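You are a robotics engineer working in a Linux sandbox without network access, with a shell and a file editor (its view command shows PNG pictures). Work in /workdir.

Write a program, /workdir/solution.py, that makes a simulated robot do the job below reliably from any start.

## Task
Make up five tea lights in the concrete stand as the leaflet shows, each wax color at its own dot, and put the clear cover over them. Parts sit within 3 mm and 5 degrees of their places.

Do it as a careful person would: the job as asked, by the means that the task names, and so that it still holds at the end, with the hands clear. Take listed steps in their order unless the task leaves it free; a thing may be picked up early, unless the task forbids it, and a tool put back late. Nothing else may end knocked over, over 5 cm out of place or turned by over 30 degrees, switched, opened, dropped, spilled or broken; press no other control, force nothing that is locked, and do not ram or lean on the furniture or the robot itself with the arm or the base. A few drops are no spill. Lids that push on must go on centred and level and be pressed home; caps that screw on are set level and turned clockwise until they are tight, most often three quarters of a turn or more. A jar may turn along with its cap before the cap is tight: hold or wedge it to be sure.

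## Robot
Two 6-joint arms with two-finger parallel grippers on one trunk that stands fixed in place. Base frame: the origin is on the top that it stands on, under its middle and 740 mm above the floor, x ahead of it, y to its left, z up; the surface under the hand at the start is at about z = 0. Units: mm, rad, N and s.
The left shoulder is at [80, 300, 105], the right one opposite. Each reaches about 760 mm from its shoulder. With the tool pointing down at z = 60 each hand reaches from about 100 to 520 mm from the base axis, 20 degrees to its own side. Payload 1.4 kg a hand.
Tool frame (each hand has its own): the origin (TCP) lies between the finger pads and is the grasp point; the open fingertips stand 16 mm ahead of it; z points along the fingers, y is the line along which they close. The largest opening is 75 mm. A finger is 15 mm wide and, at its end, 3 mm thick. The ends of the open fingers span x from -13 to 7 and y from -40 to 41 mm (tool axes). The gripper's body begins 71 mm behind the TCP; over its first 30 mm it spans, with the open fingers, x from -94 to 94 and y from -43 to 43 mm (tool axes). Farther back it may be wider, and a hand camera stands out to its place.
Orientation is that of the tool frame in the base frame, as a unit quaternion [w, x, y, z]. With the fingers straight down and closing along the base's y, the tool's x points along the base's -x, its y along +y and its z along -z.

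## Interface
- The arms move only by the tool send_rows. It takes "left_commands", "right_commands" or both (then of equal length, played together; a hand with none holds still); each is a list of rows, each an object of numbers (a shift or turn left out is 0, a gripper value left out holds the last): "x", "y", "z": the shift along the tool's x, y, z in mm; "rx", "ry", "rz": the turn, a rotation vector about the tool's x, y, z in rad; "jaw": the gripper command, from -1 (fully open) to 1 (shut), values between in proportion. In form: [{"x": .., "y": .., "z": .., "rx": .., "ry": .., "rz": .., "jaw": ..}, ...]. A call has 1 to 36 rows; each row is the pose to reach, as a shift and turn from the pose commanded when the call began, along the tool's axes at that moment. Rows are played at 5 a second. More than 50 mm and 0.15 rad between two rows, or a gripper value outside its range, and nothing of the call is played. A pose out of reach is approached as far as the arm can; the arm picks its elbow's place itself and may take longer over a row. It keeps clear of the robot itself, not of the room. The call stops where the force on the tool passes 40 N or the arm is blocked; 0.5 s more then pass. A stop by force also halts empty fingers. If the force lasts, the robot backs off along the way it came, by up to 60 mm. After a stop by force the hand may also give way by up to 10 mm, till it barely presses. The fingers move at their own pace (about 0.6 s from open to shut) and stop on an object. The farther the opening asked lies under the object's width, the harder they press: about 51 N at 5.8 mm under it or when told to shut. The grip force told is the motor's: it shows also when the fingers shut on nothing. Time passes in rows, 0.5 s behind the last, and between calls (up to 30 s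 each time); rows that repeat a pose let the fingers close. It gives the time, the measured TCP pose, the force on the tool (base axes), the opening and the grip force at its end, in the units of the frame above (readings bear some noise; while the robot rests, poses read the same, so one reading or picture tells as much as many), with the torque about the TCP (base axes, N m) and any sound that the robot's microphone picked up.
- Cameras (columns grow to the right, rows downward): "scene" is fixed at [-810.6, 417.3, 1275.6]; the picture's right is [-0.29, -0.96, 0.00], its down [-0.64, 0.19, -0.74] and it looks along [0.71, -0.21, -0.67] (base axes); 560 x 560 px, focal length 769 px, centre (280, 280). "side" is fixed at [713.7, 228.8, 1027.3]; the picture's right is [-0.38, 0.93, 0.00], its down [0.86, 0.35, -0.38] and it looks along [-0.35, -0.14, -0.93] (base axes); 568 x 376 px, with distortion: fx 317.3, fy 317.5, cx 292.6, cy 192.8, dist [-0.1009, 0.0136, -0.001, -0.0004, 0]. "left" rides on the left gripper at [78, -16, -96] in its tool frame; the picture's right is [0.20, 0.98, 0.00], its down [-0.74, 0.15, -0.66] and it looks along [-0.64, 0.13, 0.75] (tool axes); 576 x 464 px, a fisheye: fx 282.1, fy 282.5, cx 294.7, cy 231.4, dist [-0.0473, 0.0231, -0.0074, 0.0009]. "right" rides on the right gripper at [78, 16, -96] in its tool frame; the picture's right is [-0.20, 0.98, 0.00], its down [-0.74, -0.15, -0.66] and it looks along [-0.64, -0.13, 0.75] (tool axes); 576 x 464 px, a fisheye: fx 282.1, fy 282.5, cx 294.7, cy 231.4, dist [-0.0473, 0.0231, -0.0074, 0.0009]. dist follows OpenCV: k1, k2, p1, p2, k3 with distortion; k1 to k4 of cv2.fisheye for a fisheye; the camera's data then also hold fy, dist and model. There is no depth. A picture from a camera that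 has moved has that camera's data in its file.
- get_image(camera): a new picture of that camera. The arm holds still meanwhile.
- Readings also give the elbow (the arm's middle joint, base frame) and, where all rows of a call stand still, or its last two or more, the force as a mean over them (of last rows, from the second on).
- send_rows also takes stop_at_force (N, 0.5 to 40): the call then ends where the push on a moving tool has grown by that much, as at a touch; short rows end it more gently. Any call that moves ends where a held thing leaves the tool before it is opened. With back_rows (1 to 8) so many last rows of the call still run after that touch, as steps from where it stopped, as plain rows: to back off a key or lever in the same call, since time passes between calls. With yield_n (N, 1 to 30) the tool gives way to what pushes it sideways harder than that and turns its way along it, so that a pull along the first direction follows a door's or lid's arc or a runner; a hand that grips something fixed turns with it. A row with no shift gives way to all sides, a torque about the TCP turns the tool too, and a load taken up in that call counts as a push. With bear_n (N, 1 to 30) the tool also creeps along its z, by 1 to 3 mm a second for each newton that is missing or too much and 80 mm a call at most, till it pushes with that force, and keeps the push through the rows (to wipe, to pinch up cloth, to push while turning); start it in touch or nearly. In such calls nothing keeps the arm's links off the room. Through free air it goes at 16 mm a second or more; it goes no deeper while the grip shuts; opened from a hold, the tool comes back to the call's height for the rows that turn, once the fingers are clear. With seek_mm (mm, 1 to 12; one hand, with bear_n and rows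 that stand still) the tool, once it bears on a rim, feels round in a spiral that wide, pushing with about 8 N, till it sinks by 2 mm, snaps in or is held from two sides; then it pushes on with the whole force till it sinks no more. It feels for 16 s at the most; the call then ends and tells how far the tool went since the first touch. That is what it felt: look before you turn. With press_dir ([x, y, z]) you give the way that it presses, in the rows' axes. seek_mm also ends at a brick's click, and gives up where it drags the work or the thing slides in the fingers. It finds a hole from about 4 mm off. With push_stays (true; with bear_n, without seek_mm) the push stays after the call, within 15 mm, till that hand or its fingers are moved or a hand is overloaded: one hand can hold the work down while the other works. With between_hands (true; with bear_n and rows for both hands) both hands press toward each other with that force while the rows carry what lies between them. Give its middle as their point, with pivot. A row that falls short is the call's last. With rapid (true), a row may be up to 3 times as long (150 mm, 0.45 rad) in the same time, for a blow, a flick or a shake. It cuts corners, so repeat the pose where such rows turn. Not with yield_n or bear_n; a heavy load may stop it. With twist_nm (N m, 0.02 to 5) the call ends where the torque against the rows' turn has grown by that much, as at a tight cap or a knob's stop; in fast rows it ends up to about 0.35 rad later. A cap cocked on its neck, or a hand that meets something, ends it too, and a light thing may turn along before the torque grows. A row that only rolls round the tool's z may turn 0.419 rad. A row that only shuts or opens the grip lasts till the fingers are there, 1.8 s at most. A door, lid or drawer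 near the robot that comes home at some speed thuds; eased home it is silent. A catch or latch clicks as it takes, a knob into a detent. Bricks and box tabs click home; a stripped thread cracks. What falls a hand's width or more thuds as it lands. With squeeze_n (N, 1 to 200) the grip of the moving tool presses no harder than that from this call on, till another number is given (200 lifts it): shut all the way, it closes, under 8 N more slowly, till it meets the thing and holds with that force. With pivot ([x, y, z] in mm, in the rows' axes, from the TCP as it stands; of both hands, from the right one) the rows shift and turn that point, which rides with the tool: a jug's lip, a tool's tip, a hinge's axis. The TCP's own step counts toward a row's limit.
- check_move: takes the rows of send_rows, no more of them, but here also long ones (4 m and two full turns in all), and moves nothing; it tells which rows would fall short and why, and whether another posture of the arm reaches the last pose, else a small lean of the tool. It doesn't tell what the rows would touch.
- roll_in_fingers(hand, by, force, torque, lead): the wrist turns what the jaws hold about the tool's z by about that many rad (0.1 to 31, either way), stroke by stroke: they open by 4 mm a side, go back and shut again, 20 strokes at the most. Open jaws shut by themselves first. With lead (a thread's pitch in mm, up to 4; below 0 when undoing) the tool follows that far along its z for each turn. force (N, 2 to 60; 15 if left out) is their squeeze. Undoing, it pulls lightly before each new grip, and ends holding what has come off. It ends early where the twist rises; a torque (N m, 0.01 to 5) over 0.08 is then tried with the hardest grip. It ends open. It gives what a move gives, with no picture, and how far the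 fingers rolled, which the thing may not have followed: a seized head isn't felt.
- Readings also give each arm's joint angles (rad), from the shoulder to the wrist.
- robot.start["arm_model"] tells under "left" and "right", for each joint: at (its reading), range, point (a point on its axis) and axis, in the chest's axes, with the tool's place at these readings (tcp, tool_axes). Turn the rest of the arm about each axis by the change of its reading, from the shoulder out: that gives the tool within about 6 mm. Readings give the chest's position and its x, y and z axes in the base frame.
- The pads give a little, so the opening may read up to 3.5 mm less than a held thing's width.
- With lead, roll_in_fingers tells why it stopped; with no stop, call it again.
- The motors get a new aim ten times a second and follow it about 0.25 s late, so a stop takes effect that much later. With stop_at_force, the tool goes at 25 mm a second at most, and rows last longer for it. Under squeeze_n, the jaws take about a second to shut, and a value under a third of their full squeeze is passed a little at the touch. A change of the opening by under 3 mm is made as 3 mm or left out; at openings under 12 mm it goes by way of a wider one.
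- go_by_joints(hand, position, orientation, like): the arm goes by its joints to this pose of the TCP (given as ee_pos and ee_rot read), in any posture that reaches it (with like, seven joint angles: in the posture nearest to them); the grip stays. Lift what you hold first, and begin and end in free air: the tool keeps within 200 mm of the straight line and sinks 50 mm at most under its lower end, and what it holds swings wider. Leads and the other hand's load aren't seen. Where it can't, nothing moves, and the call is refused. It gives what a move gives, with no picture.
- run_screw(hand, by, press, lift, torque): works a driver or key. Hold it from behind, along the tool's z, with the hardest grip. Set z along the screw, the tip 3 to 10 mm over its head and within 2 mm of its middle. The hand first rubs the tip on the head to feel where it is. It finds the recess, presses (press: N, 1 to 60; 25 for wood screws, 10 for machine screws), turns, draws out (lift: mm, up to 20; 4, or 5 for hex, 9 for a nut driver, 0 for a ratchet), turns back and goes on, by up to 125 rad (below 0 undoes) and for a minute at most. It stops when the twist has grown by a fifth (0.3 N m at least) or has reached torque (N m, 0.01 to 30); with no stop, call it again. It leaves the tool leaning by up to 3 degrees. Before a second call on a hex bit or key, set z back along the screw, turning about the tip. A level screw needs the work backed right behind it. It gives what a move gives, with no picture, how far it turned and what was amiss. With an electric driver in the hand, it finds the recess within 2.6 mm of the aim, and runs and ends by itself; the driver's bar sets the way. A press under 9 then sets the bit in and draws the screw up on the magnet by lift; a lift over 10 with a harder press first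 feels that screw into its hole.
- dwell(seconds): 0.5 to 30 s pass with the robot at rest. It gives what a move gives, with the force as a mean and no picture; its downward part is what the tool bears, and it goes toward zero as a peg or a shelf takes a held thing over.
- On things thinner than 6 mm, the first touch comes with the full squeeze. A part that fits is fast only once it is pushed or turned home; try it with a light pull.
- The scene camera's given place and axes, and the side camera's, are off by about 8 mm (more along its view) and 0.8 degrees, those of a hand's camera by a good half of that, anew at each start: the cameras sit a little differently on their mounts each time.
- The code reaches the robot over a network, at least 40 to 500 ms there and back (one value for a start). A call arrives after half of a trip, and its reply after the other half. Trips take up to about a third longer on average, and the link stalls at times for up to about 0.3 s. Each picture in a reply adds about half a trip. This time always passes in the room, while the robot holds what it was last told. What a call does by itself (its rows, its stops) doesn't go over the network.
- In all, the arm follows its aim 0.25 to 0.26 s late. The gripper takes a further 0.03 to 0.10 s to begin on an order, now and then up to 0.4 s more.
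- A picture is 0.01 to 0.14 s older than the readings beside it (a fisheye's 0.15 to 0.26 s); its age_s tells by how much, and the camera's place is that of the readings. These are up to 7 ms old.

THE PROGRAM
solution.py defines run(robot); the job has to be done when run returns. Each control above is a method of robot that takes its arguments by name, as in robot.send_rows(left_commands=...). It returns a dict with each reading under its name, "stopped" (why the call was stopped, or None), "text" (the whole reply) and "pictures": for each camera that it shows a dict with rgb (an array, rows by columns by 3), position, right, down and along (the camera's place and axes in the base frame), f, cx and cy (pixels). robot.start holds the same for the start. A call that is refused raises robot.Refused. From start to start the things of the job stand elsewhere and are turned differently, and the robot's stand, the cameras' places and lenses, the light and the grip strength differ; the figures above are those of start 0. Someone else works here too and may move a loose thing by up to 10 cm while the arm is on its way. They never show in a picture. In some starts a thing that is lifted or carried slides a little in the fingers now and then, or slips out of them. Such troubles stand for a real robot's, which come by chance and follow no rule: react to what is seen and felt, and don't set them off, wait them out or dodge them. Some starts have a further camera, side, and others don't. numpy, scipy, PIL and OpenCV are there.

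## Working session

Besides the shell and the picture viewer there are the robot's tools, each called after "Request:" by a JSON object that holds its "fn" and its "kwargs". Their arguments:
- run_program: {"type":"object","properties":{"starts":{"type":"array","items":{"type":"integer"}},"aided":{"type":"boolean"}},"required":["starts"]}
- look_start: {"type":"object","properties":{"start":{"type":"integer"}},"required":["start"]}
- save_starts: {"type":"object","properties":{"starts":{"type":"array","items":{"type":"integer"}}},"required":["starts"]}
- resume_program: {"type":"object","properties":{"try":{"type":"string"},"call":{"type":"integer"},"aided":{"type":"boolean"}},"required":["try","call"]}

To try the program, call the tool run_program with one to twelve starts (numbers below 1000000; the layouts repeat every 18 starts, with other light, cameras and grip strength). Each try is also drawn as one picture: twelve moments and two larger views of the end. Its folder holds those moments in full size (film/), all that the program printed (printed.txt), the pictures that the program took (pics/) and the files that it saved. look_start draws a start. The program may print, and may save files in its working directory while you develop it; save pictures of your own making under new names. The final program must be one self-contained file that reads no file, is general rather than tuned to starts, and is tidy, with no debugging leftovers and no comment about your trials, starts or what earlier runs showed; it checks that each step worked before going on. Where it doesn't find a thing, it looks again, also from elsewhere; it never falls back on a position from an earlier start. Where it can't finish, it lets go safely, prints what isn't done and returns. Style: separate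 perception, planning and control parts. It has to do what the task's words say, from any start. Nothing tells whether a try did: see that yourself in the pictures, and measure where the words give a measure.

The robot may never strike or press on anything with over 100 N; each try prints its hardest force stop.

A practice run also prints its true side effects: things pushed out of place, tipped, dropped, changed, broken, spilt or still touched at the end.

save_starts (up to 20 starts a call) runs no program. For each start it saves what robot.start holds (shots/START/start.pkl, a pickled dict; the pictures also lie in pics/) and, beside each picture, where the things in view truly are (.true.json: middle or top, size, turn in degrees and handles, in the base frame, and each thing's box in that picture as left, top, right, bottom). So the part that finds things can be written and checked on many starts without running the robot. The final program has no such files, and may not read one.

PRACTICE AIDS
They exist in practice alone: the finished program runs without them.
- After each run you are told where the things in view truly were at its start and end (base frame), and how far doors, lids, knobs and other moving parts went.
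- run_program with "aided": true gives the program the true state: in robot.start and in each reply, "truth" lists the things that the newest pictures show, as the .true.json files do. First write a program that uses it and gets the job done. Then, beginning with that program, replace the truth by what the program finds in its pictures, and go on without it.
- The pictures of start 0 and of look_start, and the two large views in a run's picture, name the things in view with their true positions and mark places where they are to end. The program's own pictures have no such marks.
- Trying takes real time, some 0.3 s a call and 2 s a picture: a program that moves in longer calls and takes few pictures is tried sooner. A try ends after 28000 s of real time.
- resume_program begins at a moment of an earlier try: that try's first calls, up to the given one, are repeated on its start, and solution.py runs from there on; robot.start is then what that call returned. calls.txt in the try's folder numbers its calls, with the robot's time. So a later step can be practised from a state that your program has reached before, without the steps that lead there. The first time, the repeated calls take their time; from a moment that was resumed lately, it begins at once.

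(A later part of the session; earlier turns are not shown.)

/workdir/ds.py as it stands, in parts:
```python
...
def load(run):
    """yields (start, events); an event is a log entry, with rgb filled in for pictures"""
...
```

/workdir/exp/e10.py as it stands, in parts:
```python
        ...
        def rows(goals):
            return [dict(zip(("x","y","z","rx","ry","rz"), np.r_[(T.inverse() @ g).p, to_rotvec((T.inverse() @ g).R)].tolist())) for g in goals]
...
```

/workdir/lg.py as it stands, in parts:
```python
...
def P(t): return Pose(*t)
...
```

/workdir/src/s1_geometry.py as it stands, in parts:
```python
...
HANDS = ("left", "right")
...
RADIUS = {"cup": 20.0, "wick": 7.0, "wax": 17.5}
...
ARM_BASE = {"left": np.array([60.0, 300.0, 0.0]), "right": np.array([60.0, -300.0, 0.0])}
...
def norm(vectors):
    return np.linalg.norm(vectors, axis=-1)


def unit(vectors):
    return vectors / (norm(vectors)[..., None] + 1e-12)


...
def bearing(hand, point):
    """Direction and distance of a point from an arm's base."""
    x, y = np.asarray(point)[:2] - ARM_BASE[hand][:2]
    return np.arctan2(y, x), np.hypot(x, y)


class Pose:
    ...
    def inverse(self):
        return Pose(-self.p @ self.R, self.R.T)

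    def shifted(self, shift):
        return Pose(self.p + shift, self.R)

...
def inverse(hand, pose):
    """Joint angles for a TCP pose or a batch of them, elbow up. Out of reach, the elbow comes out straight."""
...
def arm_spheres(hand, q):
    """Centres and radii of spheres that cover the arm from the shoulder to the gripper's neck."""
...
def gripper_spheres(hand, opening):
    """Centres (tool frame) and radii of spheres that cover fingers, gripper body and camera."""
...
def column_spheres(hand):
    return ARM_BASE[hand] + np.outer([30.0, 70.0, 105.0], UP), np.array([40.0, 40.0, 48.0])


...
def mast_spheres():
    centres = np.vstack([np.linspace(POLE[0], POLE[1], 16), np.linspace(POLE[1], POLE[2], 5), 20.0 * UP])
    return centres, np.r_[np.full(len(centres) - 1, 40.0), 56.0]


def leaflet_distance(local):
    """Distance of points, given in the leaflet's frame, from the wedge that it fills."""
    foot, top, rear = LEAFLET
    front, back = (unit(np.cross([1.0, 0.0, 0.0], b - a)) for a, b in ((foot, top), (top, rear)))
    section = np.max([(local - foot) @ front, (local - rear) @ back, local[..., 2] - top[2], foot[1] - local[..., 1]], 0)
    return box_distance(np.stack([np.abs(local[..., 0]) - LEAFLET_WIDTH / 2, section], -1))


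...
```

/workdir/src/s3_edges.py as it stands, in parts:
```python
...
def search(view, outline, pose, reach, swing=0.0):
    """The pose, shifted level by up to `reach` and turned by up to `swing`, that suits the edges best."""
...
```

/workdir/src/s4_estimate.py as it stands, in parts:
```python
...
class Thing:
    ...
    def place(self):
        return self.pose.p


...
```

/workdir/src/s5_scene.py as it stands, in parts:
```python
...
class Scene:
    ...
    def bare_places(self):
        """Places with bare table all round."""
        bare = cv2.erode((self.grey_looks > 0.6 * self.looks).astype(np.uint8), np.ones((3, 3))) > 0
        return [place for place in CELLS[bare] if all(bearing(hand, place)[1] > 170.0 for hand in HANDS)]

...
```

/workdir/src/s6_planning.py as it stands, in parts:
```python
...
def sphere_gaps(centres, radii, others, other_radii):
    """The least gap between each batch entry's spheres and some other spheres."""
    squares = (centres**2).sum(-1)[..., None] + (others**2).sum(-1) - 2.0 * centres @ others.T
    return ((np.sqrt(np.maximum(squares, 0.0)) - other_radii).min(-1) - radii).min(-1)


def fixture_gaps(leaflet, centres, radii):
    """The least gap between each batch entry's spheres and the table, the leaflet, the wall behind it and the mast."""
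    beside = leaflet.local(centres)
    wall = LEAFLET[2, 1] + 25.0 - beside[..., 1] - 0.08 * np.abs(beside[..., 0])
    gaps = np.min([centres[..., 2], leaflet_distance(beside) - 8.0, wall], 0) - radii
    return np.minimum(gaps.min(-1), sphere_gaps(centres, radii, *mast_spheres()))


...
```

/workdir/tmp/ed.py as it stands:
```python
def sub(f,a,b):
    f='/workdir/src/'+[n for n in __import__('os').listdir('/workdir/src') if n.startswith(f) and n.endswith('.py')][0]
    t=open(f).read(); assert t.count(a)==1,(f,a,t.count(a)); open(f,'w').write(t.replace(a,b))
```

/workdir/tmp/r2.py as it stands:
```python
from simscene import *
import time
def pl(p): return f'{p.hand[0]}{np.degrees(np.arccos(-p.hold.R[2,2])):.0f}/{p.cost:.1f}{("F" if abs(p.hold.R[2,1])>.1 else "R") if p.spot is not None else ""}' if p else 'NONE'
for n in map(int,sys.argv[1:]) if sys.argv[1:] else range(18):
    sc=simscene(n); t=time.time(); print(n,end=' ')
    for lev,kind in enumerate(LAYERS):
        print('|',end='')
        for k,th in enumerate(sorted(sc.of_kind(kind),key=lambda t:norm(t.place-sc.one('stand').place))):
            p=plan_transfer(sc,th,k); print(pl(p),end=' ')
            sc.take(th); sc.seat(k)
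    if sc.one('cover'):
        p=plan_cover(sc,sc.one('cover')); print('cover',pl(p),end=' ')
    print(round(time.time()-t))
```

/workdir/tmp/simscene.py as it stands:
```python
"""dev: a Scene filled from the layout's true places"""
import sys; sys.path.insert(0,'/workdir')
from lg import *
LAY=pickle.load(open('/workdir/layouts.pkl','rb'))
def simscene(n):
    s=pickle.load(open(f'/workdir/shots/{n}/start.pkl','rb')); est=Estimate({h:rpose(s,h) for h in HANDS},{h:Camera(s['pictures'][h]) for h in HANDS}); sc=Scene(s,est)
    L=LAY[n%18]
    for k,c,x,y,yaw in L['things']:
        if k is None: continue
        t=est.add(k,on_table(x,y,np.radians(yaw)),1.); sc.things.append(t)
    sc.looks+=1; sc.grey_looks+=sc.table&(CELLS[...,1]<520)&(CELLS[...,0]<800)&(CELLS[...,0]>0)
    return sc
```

```bash
cd /workdir; cat > tmp/cm2.py <<'EOF'
from lg import *
import re
D=pickle.load(open('/workdir/runs/019_start3/cm.pkl','rb')); rows=[]
for h,m,A,B,n,text,qo in D:
    A,B=P(A),P(B); g=re.search(r'row (\d+): ([^;]*); short by ([\d.]+) mm and ([\d.]+)',text)
    if not g or int(g[1])!=n or 'meet' not in g[2]: continue
    T=B.shifted(unit(A.p-B.p)*float(g[3])); q=inverse(h,T)
    arm,ar=arm_spheres(h,q); gc,gr=gripper_spheres(h,75.); gc=T(gc); al,alr=np.vstack([arm,gc]),np.r_[ar,gr]
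    col=sphere_gaps(np.vstack([gc,arm[11:]]),np.r_[gr,ar[11:]],*column_spheres(h)); own=sphere_gaps(gc,gr,arm[:8],ar[:8]); mast=sphere_gaps(al,alr,*mast_spheres())
    if mast>7: rows.append((col,own,h,bearing(h,T.p)[1],T.p[2],np.degrees(np.arccos(-T.R[2,2])),q))
R=np.array([r[:2] for r in rows])
for a,b in ((20,10),(25,10),(25,15),(30,15),(30,20),(35,20),(35,30)): print(a,b,'unexplained',((R[:,0]>a)&(R[:,1]>b)).sum(),'of',len(R),'wasted',np.median(np.maximum(a-R[:,0],b-R[:,1])).round())
for r in sorted(rows,key=lambda r:-min(r[0]-25,r[1]-15))[:12]: print(np.round(r[:2]),r[2],np.round(r[3:6]),r[6])
EOF
python3 tmp/cm2.py
```

```text
20 10 unexplained 86 of 283 wasted 4.0
25 10 unexplained 23 of 283 wasted 9.0
25 15 unexplained 23 of 283 wasted 9.0
30 15 unexplained 11 of 283 wasted 14.0
30 20 unexplained 10 of 283 wasted 14.0
35 20 unexplained 7 of 283 wasted 19.0
35 30 unexplained 7 of 283 wasted 20.0
[61. 93.] right [246.  37.  40.] [ 0.93 -0.53  2.68  0.29 -0.04  0.11]
[56. 84.] right [167.  18.  22.] [-1.16 -0.65  2.73  0.7  -0.11  0.81]
[53. 91.] right [226.  26.  41.] [-0.46 -0.65  2.81  0.28  0.13 -0.56]
[48. 32.] left [111.  57.  14.] [ 0.8  -0.2   2.34  1.24 -0.03 -0.47]
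[42. 76.] right [158.  19.  13.] [-1.19 -0.58  2.68  0.82 -0.08  1.11]
[40. 47.] left [129.  60.   3.] [ 1.13 -0.47  2.43  1.12  0.01 -0.6 ]
[35. 67.] right [168.  49.  30.] [-1.24 -0.95  2.77  0.85 -0.24  1.25]
[32. 53.] right [152.  30.  26.] [ 1.07 -0.86  2.77  0.82  0.18 -0.86]
[31. 72.] right [166.  37.  34.] [-1.22 -0.97  2.82  0.75 -0.26  0.94]
[31. 66.] left [143.  19.  10.] [-1.07 -0.58  2.66  0.9  -0.06  1.06]
[35. 20.] left [113.  52.   8.] [ 0.88 -0.28  2.39  1.17 -0.02 -0.39]
[29. 57.] right [160.  97.  43.] [-1.44 -1.12  2.66  0.95 -0.41  0.72]
```

```bash
cd /workdir/tmp; python3 - <<'EOF'
from ed import sub
sub('s1','''spheres = [(shoulder + t * (elbow - shoulder), 42.0) for''','''spheres = [(shoulder + t * (elbow - shoulder), 38.0) for''')
sub('s6_pl','leaflet_distance(beside) - 8.0, wall]','leaflet_distance(beside) - 5.0, wall]')
sub('s6_pl','''sphere_gaps(centres, radii, *mast_spheres()))''','''sphere_gaps(centres, radii, *mast_spheres()) - 5.0)''')
sub('s6_pl','''        own = norm(gripper[:, :, None] - arm[:, None, :8]) - arm_radii[:8] - self.radii[:, None]
        return np.min([(np.min(gaps, 0) - self.radii).min(1), fixture_gaps(self.scene.leaflet, centres, radii),
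                       sphere_gaps(centres, radii, *self.other_arm) - 22.0, own.min((1, 2)),
                       sphere_gaps(gripper, self.radii, *column_spheres(self.hand)) - 3.0], 0)
''','''        own_arm = (norm(gripper[:, :, None] - arm[:, None, :8]) - arm_radii[:8] - self.radii[:, None]).min((1, 2))
        own_base = np.minimum(sphere_gaps(centres[:, 11:], radii[11:], *column_spheres(self.hand)),
                              sphere_gaps(gripper, self.radii, ARM_BASE[self.hand][None], np.array([75.0])))
        itself = np.min([own_arm, own_base - 8.0, sphere_gaps(centres, radii, *self.other_arm)], 0) - SELF_GAP
        return np.min([(np.min(gaps, 0) - self.radii).min(1), fixture_gaps(self.scene.leaflet, centres, radii), itself], 0)
''')
sub('s6_pl','''TRAVEL_GAP = 12.0
''','''TRAVEL_GAP = 12.0
SELF_GAP = 22.0  # the robot keeps this far from itself, and stalls rather than come nearer
''')
sub('s6_tr','''    """Free places on the table in easy reach of the hands, the best first."""
    spots = np.reshape([place for place in scene.bare_places() if norm(place - thing.place) > 40.0], (-1, 3))
    room = np.array([scene.room(spot, thing) for spot in spots])
    stretch = np.max([np.abs(norm(spots - ARM_BASE[hand]) - 330.0) for hand in hands], 0)
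    costs = np.maximum(75.0 - room, 0.0) * 4.0 + np.maximum(stretch - 70.0, 0.0) * 2.0 + 0.2 * norm(spots - thing.place)
    return [spots[index] for index in np.argsort(costs) if room[index] > RADIUS[thing.kind] + 15.0]
''','''    """Free places on the table in easy reach of the hands, well apart, the best first."""
    spots = np.reshape([place for place in scene.bare_places() if norm(place - thing.place) > 40.0], (-1, 3))
    room = np.array([scene.room(spot, thing) for spot in spots])
    stretch = np.max([np.abs(norm(spots - ARM_BASE[hand]) - 350.0) for hand in hands], 0)
    costs = np.maximum(65.0 - room, 0.0) * 4.0 + np.maximum(stretch - 50.0, 0.0) * 1.5 + 0.1 * norm(spots - thing.place)
    chosen = []
    for index in np.argsort(costs):
        if room[index] > RADIUS[thing.kind] + 15.0 and all(norm(spots[index] - spot) > 40.0 for spot in chosen):
            chosen.append(spots[index])
    return chosen
''')
sub('s5_scene','''if all(bearing(hand, place)[1] > 170.0 for hand in HANDS)]''','''if place[0] > 120.0 and all(bearing(hand, place)[1] > 170.0 for hand in HANDS)]''')
EOF
cd ..; python3 - <<'EOF'
import re
t=open('tmp/r2.py').read().replace('''("F" if abs(p.hold.R[2,1])>.1 else "R") if p.spot''','''("F" if abs(p.hold.R[2,1])>.1 else "R")+"%d,%d"%tuple(p.spot[:2]) if p.spot''')
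open('tmp/r2.py','w').write(t)
EOF
(python3 tmp/r2.py 0 1 2 3 4 5 6 7 8 > tmp/a0.txt 2>&1 & python3 tmp/r2.py 9 10 11 12 13 14 15 16 17 > tmp/a1.txt 2>&1; wait); cat tmp/a0.txt tmp/a1.txt | sed -E 's/ ?[lr]3\/0\.[0-9]//g'
```

```text
0 |l15/3.3 l6/1.2 l36/3.4R125,-25 r42/6.2R125,-25 r58/9.2F225,-25 |l27/4.3 r36/3.4R400,-225 |r24/3.8 l21/3.3 l3/1.1 cover r6/0.7 15
1 | r12/1.9 r36/3.3R425,-200 l33/3.3R125,-25 r46/7.8F350,50 | l27/4.3 l39/3.3R175,25 | 18
2 | l39/4.1R450,350 l33/3.3R450,375 | l24/4.2 | cover 9
3 | | l3/1.5 | r21/3.6 r3/2.0 cover 6
4 | l36/3.4R375,425 l40/7.4F375,425 l39/3.5R425,450 | l27/4.2 |l3/2.2 cover 10
5 | l30/4.8 | | l6/0.9 cover 7
6 |l27/4.5 l9/1.5 l33/3.3R175,75 r30/6.4F400,-125 r48/8.1F425,-200 |r15/2.4 |r15/3.2 14
7 | l40/7.3F425,450 | l9/1.5 | r6/1.5 7
8 | r27/4.4 l24/4.2 l36/3.9R425,200 l40/7.3F450,275 | | l3/1.1 cover 14
9 | l6/1.4 l39/3.4R450,375 | l12/2.1 | r27/4.5 cover l9/0.8 8
10 | l36/3.4R375,425 l27/4.7 | l36/3.2R375,450 | cover 9
11 | l9/1.3 r36/3.3R150,75 r58/9.2F150,75 l48/8.2F125,50 |r6/1.6 l45/7.7R250,50 r45/7.1R150,75 |r6/2.3 l30/4.8 cover 16
12 | | l27/4.2 | r45/13.3R175,50 7
13 | | | NONE r24/3.8 r3/1.9 cover l9/0.8 6
14 | l6/1.1 l30/4.9 l36/3.6R375,425 | l30/4.6 l42/3.7R400,375 | l6/1.4 r3/1.1 cover 9
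15 | l33/3.4R375,350 l30/6.4F425,450 | | cover 9
16 | l15/2.4 | l6/1.4 |r3/1.3 r0/0.4 7
17 | l39/4.1R375,425 l36/3.4R375,425 l30/6.4F375,425 | l0/2.0 | l9/1.4 cover 11
```

```bash
cd /workdir && ls && wc -l src/*
```

```text
ba0.py
ba1.py
bak
base.py
boxpose.py
build.py
calib0.py
crop.py
ds.py
exp
fake.py
fingerfit.py
kin0.py
lay.py
layouts.pkl
leaf0.py
lg.py
mont.py
pics
plotlay.py
rect.py
runs
shots
solution.py
src
start0
tmp
   319 src/s1_geometry.py
   161 src/s2_pictures.py
   201 src/s3_edges.py
   147 src/s3_find.py
   182 src/s4_estimate.py
   335 src/s5_scene.py
    30 src/s5_sight.py
   163 src/s6_planning.py
   202 src/s6_transfers.py
   121 src/s7_control.py
   226 src/s8_hand.py
   123 src/s9_job.py
  2210 total
```

```bash
cd /workdir && cat src/s1_geometry.py src/s2_pictures.py
```

```text
"""Make up five tea lights in the concrete stand and put the clear cover over them.

The parts go in as the leaflet shows: cups, wicks, wax blanks, cover. The file has five parts:
geometry, perception, planning, control and the job. Units are mm, rad, N and s. Places are in
the base frame, with the table top at z = 0.
"""
import itertools
from collections import Counter
from dataclasses import dataclass, field
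from functools import cache, cached_property

import cv2
import numpy as np
from scipy.ndimage import gaussian_filter1d
from scipy.optimize import linear_sum_assignment
from scipy.spatial.transform import Rotation

# ======================================================================================
# Geometry: sizes, frames, arm kinematics and cameras
# ======================================================================================

HANDS = ("left", "right")
UP = np.array([0.0, 0.0, 1.0])

RADIUS = {"cup": 20.0, "wick": 7.0, "wax": 17.5}
HEIGHT = {"cup": 22.0, "wick": 31.0, "wax": 20.0, "stand": 18.0, "cover": 42.0}
OUTLINE = np.array([126.0, 29.0])  # half length and width of the stand's foot and of the cover
BLOCK = np.array([123.3, 26.4])  # the same of the raised block that the cover goes over
LEDGE = 8.0  # height of the ledge that the cover rests on
FLOOR = 10.0  # height of the pockets' floors
SEAT_HEIGHT = {"cup": FLOOR, "wick": 12.0, "wax": 13.0, "cover": LEDGE}  # where each part's foot comes to rest
POCKETS = 48.0 * np.arange(-2, 3)
POCKET_RADIUS = 20.8
DOT_RADIUS = 10.5
LEAFLET_WIDTH = 420.0
LEAFLET = np.array([[0.0, -96.5, 0.0], [0.0, 55.0, 265.0], [0.0, 96.5, 0.0]])  # side view: foot, top, rear
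POLE = np.array([[0.0, 0.0, 60.0], [-150.0, 0.0, 520.0], [-110.0, 0.0, 640.0]])  # the mast between the arms
HUES = {"pink": 346.0, "yellow": 46.0, "green": 108.0, "blue": 211.0, "purple": 271.0}

ARM_BASE = {"left": np.array([60.0, 300.0, 0.0]), "right": np.array([60.0, -300.0, 0.0])}
UPPER_ARM = 264.0
FOREARM = np.array([-60.0, 0.0, 245.0])
WRIST = 74.0
WRIST_TO_TCP = np.array([44.0, 0.0, 166.3])
JOINT_RANGE = np.array([[-2.3, 2.3], [-1.45, 2.0], [0.27, 2.95], [-1.5, 1.5], [-1.4, 1.4], [-2.0, 2.0]])
FULL_OPENING = 75.0
FINGERTIP = 16.0
# A finger's outline in the tool frame, y counted outward from its pad: back edge, tip, front edge.
FINGER = np.array([[-71.8, 3.5, -56.8], [-7.5, -0.2, 14.7], [3.4, 0.3, 16.2], [4.9, 2.6, 16.7],
                   [5.0, 7.5, -11.2], [4.5, 23.9, -49.2], [0.6, 27.4, -57.7]])


def turn(axis, angle):
    """Rotation about coordinate axis 0, 1 or 2; the angle may be an array."""
    angle = np.asarray(angle, float)
    rot = np.zeros(angle.shape + (3, 3))
    i, j = (axis + 1) % 3, (axis + 2) % 3
    rot[..., axis, axis] = 1.0
    rot[..., i, i] = rot[..., j, j] = np.cos(angle)
    rot[..., j, i] = np.sin(angle)
    rot[..., i, j] = -rot[..., j, i]
    return rot


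def from_rotvec(vector):
    return cv2.Rodrigues(np.asarray(vector, float))[0]


def to_rotvec(rot):
    return Rotation.from_matrix(rot).as_rotvec()


def norm(vectors):
    return np.linalg.norm(vectors, axis=-1)


def unit(vectors):
    return vectors / (norm(vectors)[..., None] + 1e-12)


def wrap(angle, period=2 * np.pi):
    return (angle + period / 2) % period - period / 2


def heading(angle):
    return np.stack([np.cos(angle), np.sin(angle), np.zeros(np.shape(angle))], -1)


def at_height(point, z):
    return np.array([point[0], point[1], z], float)


def bearing(hand, point):
    """Direction and distance of a point from an arm's base."""
    x, y = np.asarray(point)[:2] - ARM_BASE[hand][:2]
    return np.arctan2(y, x), np.hypot(x, y)


class Pose:
    """A frame: origin p and axes R. `a @ b` chains frames, `a(points)` maps points out of one."""

    def __init__(self, p=(0.0, 0.0, 0.0), R=None):
        self.p = np.array(p, float)
        self.R = np.eye(3) if R is None else R

    def __call__(self, points):
        return np.asarray(points, float) @ self.R.T + self.p

    def __matmul__(self, other):
        return Pose(self(other.p), self.R @ other.R)

    def local(self, points):
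        return (np.asarray(points, float) - self.p) @ self.R

    def inverse(self):
        return Pose(-self.p @ self.R, self.R.T)

    def shifted(self, shift):
        return Pose(self.p + shift, self.R)

    def nudged(self, step):
        """Shifted by step[:3] and turned about its origin by step[3:]."""
        return Pose(self.p + step[:3], from_rotvec(step[3:]) @ self.R)

    def __getitem__(self, index):
        return Pose(self.p[index], self.R[index])

    def step_to(self, other):
        return np.r_[other.p - self.p, to_rotvec(other.R @ self.R.T)]

    @property
    def yaw(self):
        return np.arctan2(self.R[1, 0], self.R[0, 0])


def batch(poses):
    return Pose([pose.p for pose in poses], np.array([pose.R for pose in poses]))


def on_table(x, y, yaw=0.0):
    return Pose((x, y, 0.0), turn(2, yaw))


def tool_axes(yaw, pitch=0.0):
    """Fingers down, closing level and across `yaw`, their tips leaning by `pitch` toward `yaw`."""
    return turn(2, yaw) @ turn(1, np.pi - pitch)


def facing(tool):
    """The `yaw` of tool_axes that a tool pose has."""
    return np.arctan2(-tool.R[0, 1], tool.R[1, 1])


def link_frames(hand, q):
    """Origins and axes at shoulder, elbow, wrist pitch joint, wrist centre and TCP.

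    The joints are base, shoulder, elbow, wrist pitch, wrist yaw and roll; q may be a batch.
    """
    q = np.asarray(q, float)
    column = turn(2, q[..., 0])
    upper = column @ turn(1, q[..., 1])
    fore = upper @ turn(1, q[..., 2])
    wrist = fore @ turn(1, q[..., 3])
    tool = wrist @ turn(0, q[..., 4]) @ turn(2, q[..., 5])
    shoulder = ARM_BASE[hand] + column @ [20.0, 0.0, 105.0]
    elbow = shoulder + UPPER_ARM * upper[..., 2]
    pitch_joint = elbow + fore @ FOREARM
    centre = pitch_joint + WRIST * wrist[..., 2]
    tcp = centre + tool @ WRIST_TO_TCP
    return (shoulder, elbow, pitch_joint, centre, tcp), (upper, fore, wrist, wrist, tool)


def forward(hand, q):
    origins, axes = link_frames(hand, q)
    return Pose(origins[-1], axes[-1])


def inverse(hand, pose):
    """Joint angles for a TCP pose or a batch of them, elbow up. Out of reach, the elbow comes out straight."""
    x, y, z = np.moveaxis(pose.p - pose.R @ WRIST_TO_TCP - ARM_BASE[hand], -1, 0)
    base = np.arctan2(y, x)
    axes = turn(2, -base) @ pose.R
    side = -np.arcsin(np.clip(axes[..., 1, 2], -1.0, 1.0))
    slope = np.arctan2(axes[..., 0, 2], axes[..., 2, 2]) % (2 * np.pi)
    rest = turn(0, -side) @ turn(1, -slope) @ axes
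    out = np.hypot(x, y) - 20.0 - WRIST * np.sin(slope)
    rise = z - 105.0 - WRIST * np.cos(slope)
    fore = norm(FOREARM)
    bend = np.arccos(np.clip((out**2 + rise**2 - UPPER_ARM**2 - fore**2) / (2 * UPPER_ARM * fore), -1.0, 1.0))
    shoulder = np.arctan2(out, rise) - np.arctan2(fore * np.sin(bend), UPPER_ARM + fore * np.cos(bend))
    elbow = bend + np.arctan2(-FOREARM[0], FOREARM[2])
    roll = np.arctan2(rest[..., 1, 0], rest[..., 0, 0])
    return np.stack([base, shoulder, elbow, slope - shoulder - elbow, side, roll], -1)


def joint_margin(q):
    return np.minimum(q - JOINT_RANGE[:, 0], JOINT_RANGE[:, 1] - q).min(-1)


def gravity_torques(hand, q):
    """Rough weight torques (N m) on shoulder, elbow, wrist pitch and wrist yaw."""
    (shoulder, elbow, pitch_joint, centre, _), (upper, _, wrist, _, tool) = link_frames(hand, q)
    masses = [(1.5, (shoulder + elbow) / 2), (1.0, (elbow + pitch_joint) / 2), (0.9, centre),
              (0.6, centre + 70.0 * tool[..., 2])]
    joints = [(shoulder, upper[..., 1]), (elbow, upper[..., 1]), (pitch_joint, upper[..., 1]), (centre, wrist[..., 0])]
    torques = []
    for first, (origin, axis) in enumerate(joints):
        lever = sum(mass * (place - origin) for mass, place in masses[first:])
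        torques.append(9.81e-3 * (lever[..., 0] * axis[..., 1] - lever[..., 1] * axis[..., 0]))
    return np.stack(torques, -1)


def arm_spheres(hand, q):
    """Centres and radii of spheres that cover the arm from the shoulder to the gripper's neck."""
    (shoulder, elbow, pitch_joint, centre, _), (_, fore, wrist, _, tool) = link_frames(hand, q)
    knuckle = elbow + FOREARM[0] * fore[..., 0]
    spheres = [(shoulder + t * (elbow - shoulder), 38.0) for t in np.linspace(0.2, 1.0, 5)]
    spheres += [(knuckle + t * (pitch_joint - knuckle), 42.0) for t in np.linspace(0.0, 1.0, 6)]
    spheres += [(centre - 58.0 * wrist[..., 0], 42.0), (centre, 40.0), (centre + 45.0 * tool[..., 2], 38.0)]
    return np.stack([place for place, _ in spheres], -2), np.array([radius for _, radius in spheres])


def gripper_spheres(hand, opening):
    """Centres (tool frame) and radii of spheres that cover fingers, gripper body and camera."""
    finger = [(3, 1.5, 14, 2), (-6, 1.5, 14, 2), (2, 2.5, 6, 3), (-12, 2.5, 6, 3), (1, 4, -4, 4), (-10, 4, -4, 4),
              (-20, 4, -4, 4), (-2, 7, -17, 7), (-15, 7, -17, 7), (-29, 7, -17, 7), (-6, 11, -35, 11),
              (-25, 10, -36, 10), (-46, 9, -36, 9), (-8, 15, -56, 15), (-35, 14, -56, 14), (-62, 14, -57, 13),
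              (-82, 14, -58, 13)]
    spheres = [(x, sign * (y + opening / 2), z, r) for sign in (-1, 1) for x, y, z, r in finger]
    spheres += [(x, y, -78, 22) for x in (-76, -44, -12) for y in (-26, 26)] + [(-82, 0, -98, 22)]
    side = -16.0 if hand == "left" else 16.0
    spheres += [(84, side, -103, 19), (55, 0.8 * side, -110, 10), (25, 0.6 * side, -116, 10)]
    spheres = np.array(spheres, float)
    return spheres[:, :3], spheres[:, 3]


def column_spheres(hand):
    return ARM_BASE[hand] + np.outer([30.0, 70.0, 105.0], UP), np.array([40.0, 40.0, 48.0])


def robot_spheres(hand, q, column=True):
    """Centres and radii of spheres that cover a whole arm with its open hand, and its column."""
    centres, radii = gripper_spheres(hand, FULL_OPENING)
    parts = [arm_spheres(hand, q), (forward(hand, q)(centres), radii)] + [column_spheres(hand)] * column
    return tuple(np.concatenate(some) for some in zip(*parts))


def mast_spheres():
    centres = np.vstack([np.linspace(POLE[0], POLE[1], 16), np.linspace(POLE[1], POLE[2], 5), 20.0 * UP])
    return centres, np.r_[np.full(len(centres) - 1, 40.0), 56.0]


def leaflet_distance(local):
    """Distance of points, given in the leaflet's frame, from the wedge that it fills."""
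    foot, top, rear = LEAFLET
    front, back = (unit(np.cross([1.0, 0.0, 0.0], b - a)) for a, b in ((foot, top), (top, rear)))
    section = np.max([(local - foot) @ front, (local - rear) @ back, local[..., 2] - top[2], foot[1] - local[..., 1]], 0)
    return box_distance(np.stack([np.abs(local[..., 0]) - LEAFLET_WIDTH / 2, section], -1))


def box_distance(excess):
    """Signed distance from a box, given by how far a point lies beyond each pair of its faces."""
    return norm(np.maximum(excess, 0.0)) + np.minimum(excess.max(-1), 0.0)


class Camera:
    """A pinhole, radially distorted or fisheye camera at a pose."""

    def __init__(self, picture, pose=None):
        if pose is None:
            left, _, right = np.linalg.svd(np.array([picture["right"], picture["down"], picture["along"]], float).T)
            pose = Pose(picture["position"], left @ right)
        self.pose = pose
        self.focal = np.array([picture["f"], picture.get("fy", picture["f"])], float)
        self.centre = np.array([picture["cx"], picture["cy"]], float)
        self.fisheye = picture.get("model") == "fisheye"
        self.dist = np.array(picture.get("dist", np.zeros(5)), float)
        if self.fisheye:
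            self.focal, self.centre = self.focal + 0.45, self.centre + [0.85, 0.55]  # for where edges show in pixels

    def at(self, pose):
        moved = object.__new__(Camera)
        moved.__dict__.update(self.__dict__, pose=pose)
        return moved

    def _stretch(self, square):
        k = self.dist
        return 1 + square * (k[0] + square * (k[1] + square * (k[2] + square * k[3])))

    def pixels(self, local):
        """Pixels of points given in the camera's own frame."""
        x, y, z = local[..., 0], local[..., 1], local[..., 2]
        if self.fisheye:
            off = np.hypot(x, y) + 1e-9
            angle = np.minimum(np.arctan2(off, z), 1.8)
            scale = angle * self._stretch(angle**2) / off
            return np.stack([x * scale, y * scale], -1) * self.focal + self.centre
        z = np.maximum(z, 1e-3)
        x, y, k = x / z, y / z, self.dist
        square = np.minimum(x * x + y * y, 2.0)
        scale = 1 + square * (k[0] + square * (k[1] + square * k[4]))
        return np.stack([x * scale + 2 * k[2] * x * y + k[3] * (square + 2 * x * x),
                         y * scale + 2 * k[3] * x * y + k[2] * (square + 2 * y * y)], -1) * self.focal + self.centre

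    def project(self, points):
        return self.pixels(self.pose.local(points))

    def rays(self, pixels):
        """Unit directions of the fisheye camera's pixels."""
        flat = (np.asarray(pixels, float) - self.centre) / self.focal
        bent = norm(flat) + 1e-9
        angle = bent
        for _ in range(6):
            angle = bent / self._stretch(angle**2)
        return np.concatenate([flat * (np.sin(angle) / bent)[..., None], np.cos(angle)[..., None]], -1) @ self.pose.R.T

    def on_plane(self, pixels, z):
        rays = self.rays(pixels)
        return self.pose.p + rays * ((z - self.pose.p[2]) / np.minimum(rays[..., 2], -1e-3))[..., None]
from s1_geometry import *  # dev
# ======================================================================================
# Perception, part 1: pictures
# ======================================================================================

FISHEYE_RADIUS = 301.0


def polyline(corners, step, closed=False):
    """Points about `step` apart along a line through the corners."""
    corners = np.asarray(corners, float)
    ends = np.roll(corners, -1, 0) if closed else corners[1:]
    return np.vstack([np.linspace(a, b, int(norm(b - a) / step) + 2)[:-1] for a, b in zip(corners, ends)])


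def grid(*axes):
    return np.stack(np.meshgrid(*axes, indexing="ij"), -1)


class View:
    """A picture, its camera and a mask of the pixels that aren't known to be hidden."""

    def __init__(self, picture, camera):
        self.raw = picture["rgb"]
        self.camera = camera
        self.clear = np.zeros(self.raw.shape[:2], np.uint8)
        self.clear[2:-2, 2:-2] = 1
        if camera.fisheye:
            rows, columns = np.indices(self.clear.shape)
            self.clear[np.hypot(columns - camera.centre[0], rows - camera.centre[1]) > FISHEYE_RADIUS] = 0

    def through(self, pose):
        """The same view, with the camera's pose given in another frame."""
        view = object.__new__(View)
        view.__dict__.update(self.__dict__, layers=self.layers, camera=self.camera.at(pose))
        return view

    def hide_polygon(self, points, margin):
        corners = np.clip(self.camera.project(points), -3000, 3000).round().astype(np.int32)
        cv2.fillPoly(self.clear, [corners], 0)
        cv2.polylines(self.clear, [corners], True, 0, 2 * margin)

    def hide_hull(self, points, margin):
        self.hide_polygon(points[cv2.convexHull(self.camera.project(points).astype(np.float32), returnPoints=False).ravel()], margin)

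    def hide_spheres(self, centres, radii):
        local = self.camera.pose.local(centres)
        for place, pixel, radius in zip(local, self.camera.pixels(local), radii):
            if place[2] > 20.0 and norm(place) > 1.5 * radius:
                size = 1.1 * self.camera.focal[0] * radius / (norm(place) if self.camera.fisheye else place[2])
                cv2.circle(self.clear, (int(pixel[0]), int(pixel[1])), int(size), 0, -1)

    def hide_leaflet(self, pose, margin):
        foot, top, _ = LEAFLET + [0.0, -margin, 0.0]
        side = np.array([LEAFLET_WIDTH / 2 + margin, 0.0, 0.0])
        points = pose(polyline([foot - side, foot + side, top + side, top - side], 15.0, True))
        local = self.camera.pose.local(points)
        if (local[:, 2] > -0.2 * norm(local)).sum() > 2:
            self.hide_polygon(points[local[:, 2] > -0.2 * norm(local)], 2)

    def hide_gripper(self, tool, opening, margin=3):
        """Masks the fingers and body of the hand that carries the camera."""
        for side in (-1, 1):
            finger = (FINGER + [0.0, opening / 2, 0.0]) * [1, side, 1]
            foot = [[0.0, side * (opening / 2 + 27.0), -75.0], [0.0, side * (opening / 2 - 2.0), -75.0]]
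            self.hide_polygon(tool(polyline(np.vstack([finger, foot]), 15.0, True)), margin)
        body = [[-90, -52, -54], [-90, 52, -54], [8, 70, -58], [20, 90, -110], [30, 0, -190], [20, -90, -110], [8, -70, -58]]
        self.hide_polygon(tool(polyline(body, 15.0, True)), margin)

    def colours(self, pixels, image=None):
        pixels = np.asarray(pixels, np.float32)
        image = self.rgb if image is None else image
        flat = pixels.reshape(-1, 2)
        width = 1024
        padded = np.zeros(((len(flat) // width + 1) * width, 2), np.float32)
        padded[:len(flat)] = flat
        padded = padded.reshape(-1, width, 2)
        found = cv2.remap(image, padded, None, cv2.INTER_LINEAR).reshape((-1,) + image.shape[2:])
        return found[:len(flat)].reshape(pixels.shape[:-1] + image.shape[2:])

    def shows(self, points):
        """Which points lie ahead of the camera and in clear parts of the picture."""
        local = self.camera.pose.local(points)
        return (self.colours(self.camera.pixels(local), self.clear) > 0) & (local[..., 2] > 1.0)

    def shed(self):
        """Frees the memory of the derived images."""
        for name in ("rgb", "balanced", "layers", "slopes"):
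            self.__dict__.pop(name, None)

    @cached_property
    def rgb(self):
        return self.raw.astype(np.float32)

    @cached_property
    def well_clear(self):
        return cv2.erode(self.clear, np.ones((35, 35), np.uint8))

    @cached_property
    def table_colour(self):
        points = grid(np.arange(0.0, 750.0, 12.0), np.arange(-350.0, 560.0, 12.0), [0.0]).reshape(-1, 3)
        colours = self.colours(self.camera.project(points[self.shows(points)]))
        grey = colours[(np.ptp(colours, axis=1) < 0.25 * colours.max(1)) & (colours.min(1) > 25.0)]
        return np.median(grey, 0) if len(grey) > 20 else np.full(3, 70.0)

    @cached_property
    def balanced(self):
        """The picture with the grey table made neutral."""
        return self.rgb * (self.table_colour.mean() / self.table_colour).astype(np.float32)

    @cached_property
    def layers(self):
        """Brightness and colourfulness."""
        return np.dstack([self.balanced.mean(2), np.ptp(self.balanced, axis=2)])

    @cached_property
    def slopes(self):
        """Gradients of the layers, flattened so that faint edges count nearly like strong ones."""
        rows, columns = np.gradient(cv2.GaussianBlur(self.layers, (0, 0), 1.1), axis=(0, 1))
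        faint = 0.4 + 0.015 * cv2.GaussianBlur(self.layers[..., 0], (0, 0), 3.0)[..., None]
        size = (np.hypot(rows, columns) + faint) / np.maximum(self.clear[..., None], 1e-6)
        return np.dstack([columns / size, rows / size])[..., [0, 2, 1, 3]].astype(np.float32)


def find_leaflet(views, robot_points, guess=None):
    """Pose of the leaning leaflet, an obstacle: where its face best covers the paper in the views."""
    foot, top, _ = LEAFLET
    across, up = grid(np.linspace(-0.6, 0.6, 24), np.linspace(-0.13, 1.13, 19)).reshape(-1, 2).T
    sheet = foot + up[:, None] * (top - foot) + across[:, None] * [LEAFLET_WIDTH, 0.0, 0.0]
    weights = np.where((np.abs(across) < 0.5) & (np.abs(up - 0.5) < 0.5), 1.0, -0.5)
    facing = unit(np.cross([1.0, 0.0, 0.0], top - foot))
    papers = []
    for view in views:
        relative = view.rgb / view.table_colour
        paper = (relative.min(2) > 1.45) & (np.ptp(relative, axis=2) < 0.3 * relative.max(2))
        paper = cv2.morphologyEx(paper.astype(np.uint8), cv2.MORPH_CLOSE, np.ones((7, 7), np.uint8))
        papers.append(cv2.GaussianBlur((paper - 0.55).astype(np.float32) * view.clear, (0, 0), 2.0))

    def scores(places, every=1):
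        axes, origins = turn(2, places[:, 2]), places[:, None] * [1, 1, 0]
        points = sheet[::every] @ axes.transpose(0, 2, 1) + origins
        total = -50.0 * (leaflet_distance((robot_points - origins) @ axes).min(1) < 0.0)
        for view, paper in zip(views, papers):
            local = view.camera.pose.local(points)
            slant = (unit(view.camera.pose.p - points) * (axes @ facing)[:, None]).sum(-1)
            seen = view.colours(view.camera.pixels(local), paper) * (local[..., 2] > 1.0)
            total += (seen * np.sqrt(np.clip(slant, 0.0, 1.0))) @ weights[::every] * every
        return total

    if guess is None:
        places = grid(np.arange(150.0, 900.0, 30.0), np.arange(-690.0, 700.0, 30.0), np.arange(0.0, 6.2, 0.2)).reshape(-1, 3)
        faces_work = (heading(places[:, 2] - np.pi / 2)[:, :2] * unit([300.0, 100.0] - places[:, :2])).sum(1) > 0.4
        places = places[faces_work]
        best = places[np.argsort(np.concatenate([scores(some, 5) for some in np.array_split(places, 20)]))[-12:]]
    else:
        best = np.array([[guess.p[0], guess.p[1], guess.yaw]])
    for step in (16.0, 16.0, 8.0, 8.0, 4.0, 4.0, 2.0):
        nearby = best[:, None] + grid(*[[-1, 0, 1]] * 3).reshape(-1, 3) * [step, step, step / 200.0]
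        found = scores(nearby.reshape(-1, 3)).reshape(len(best), -1)
        best = nearby[np.arange(len(best)), found.argmax(1)]
    return on_table(*best[found.max(1).argmax()])
```

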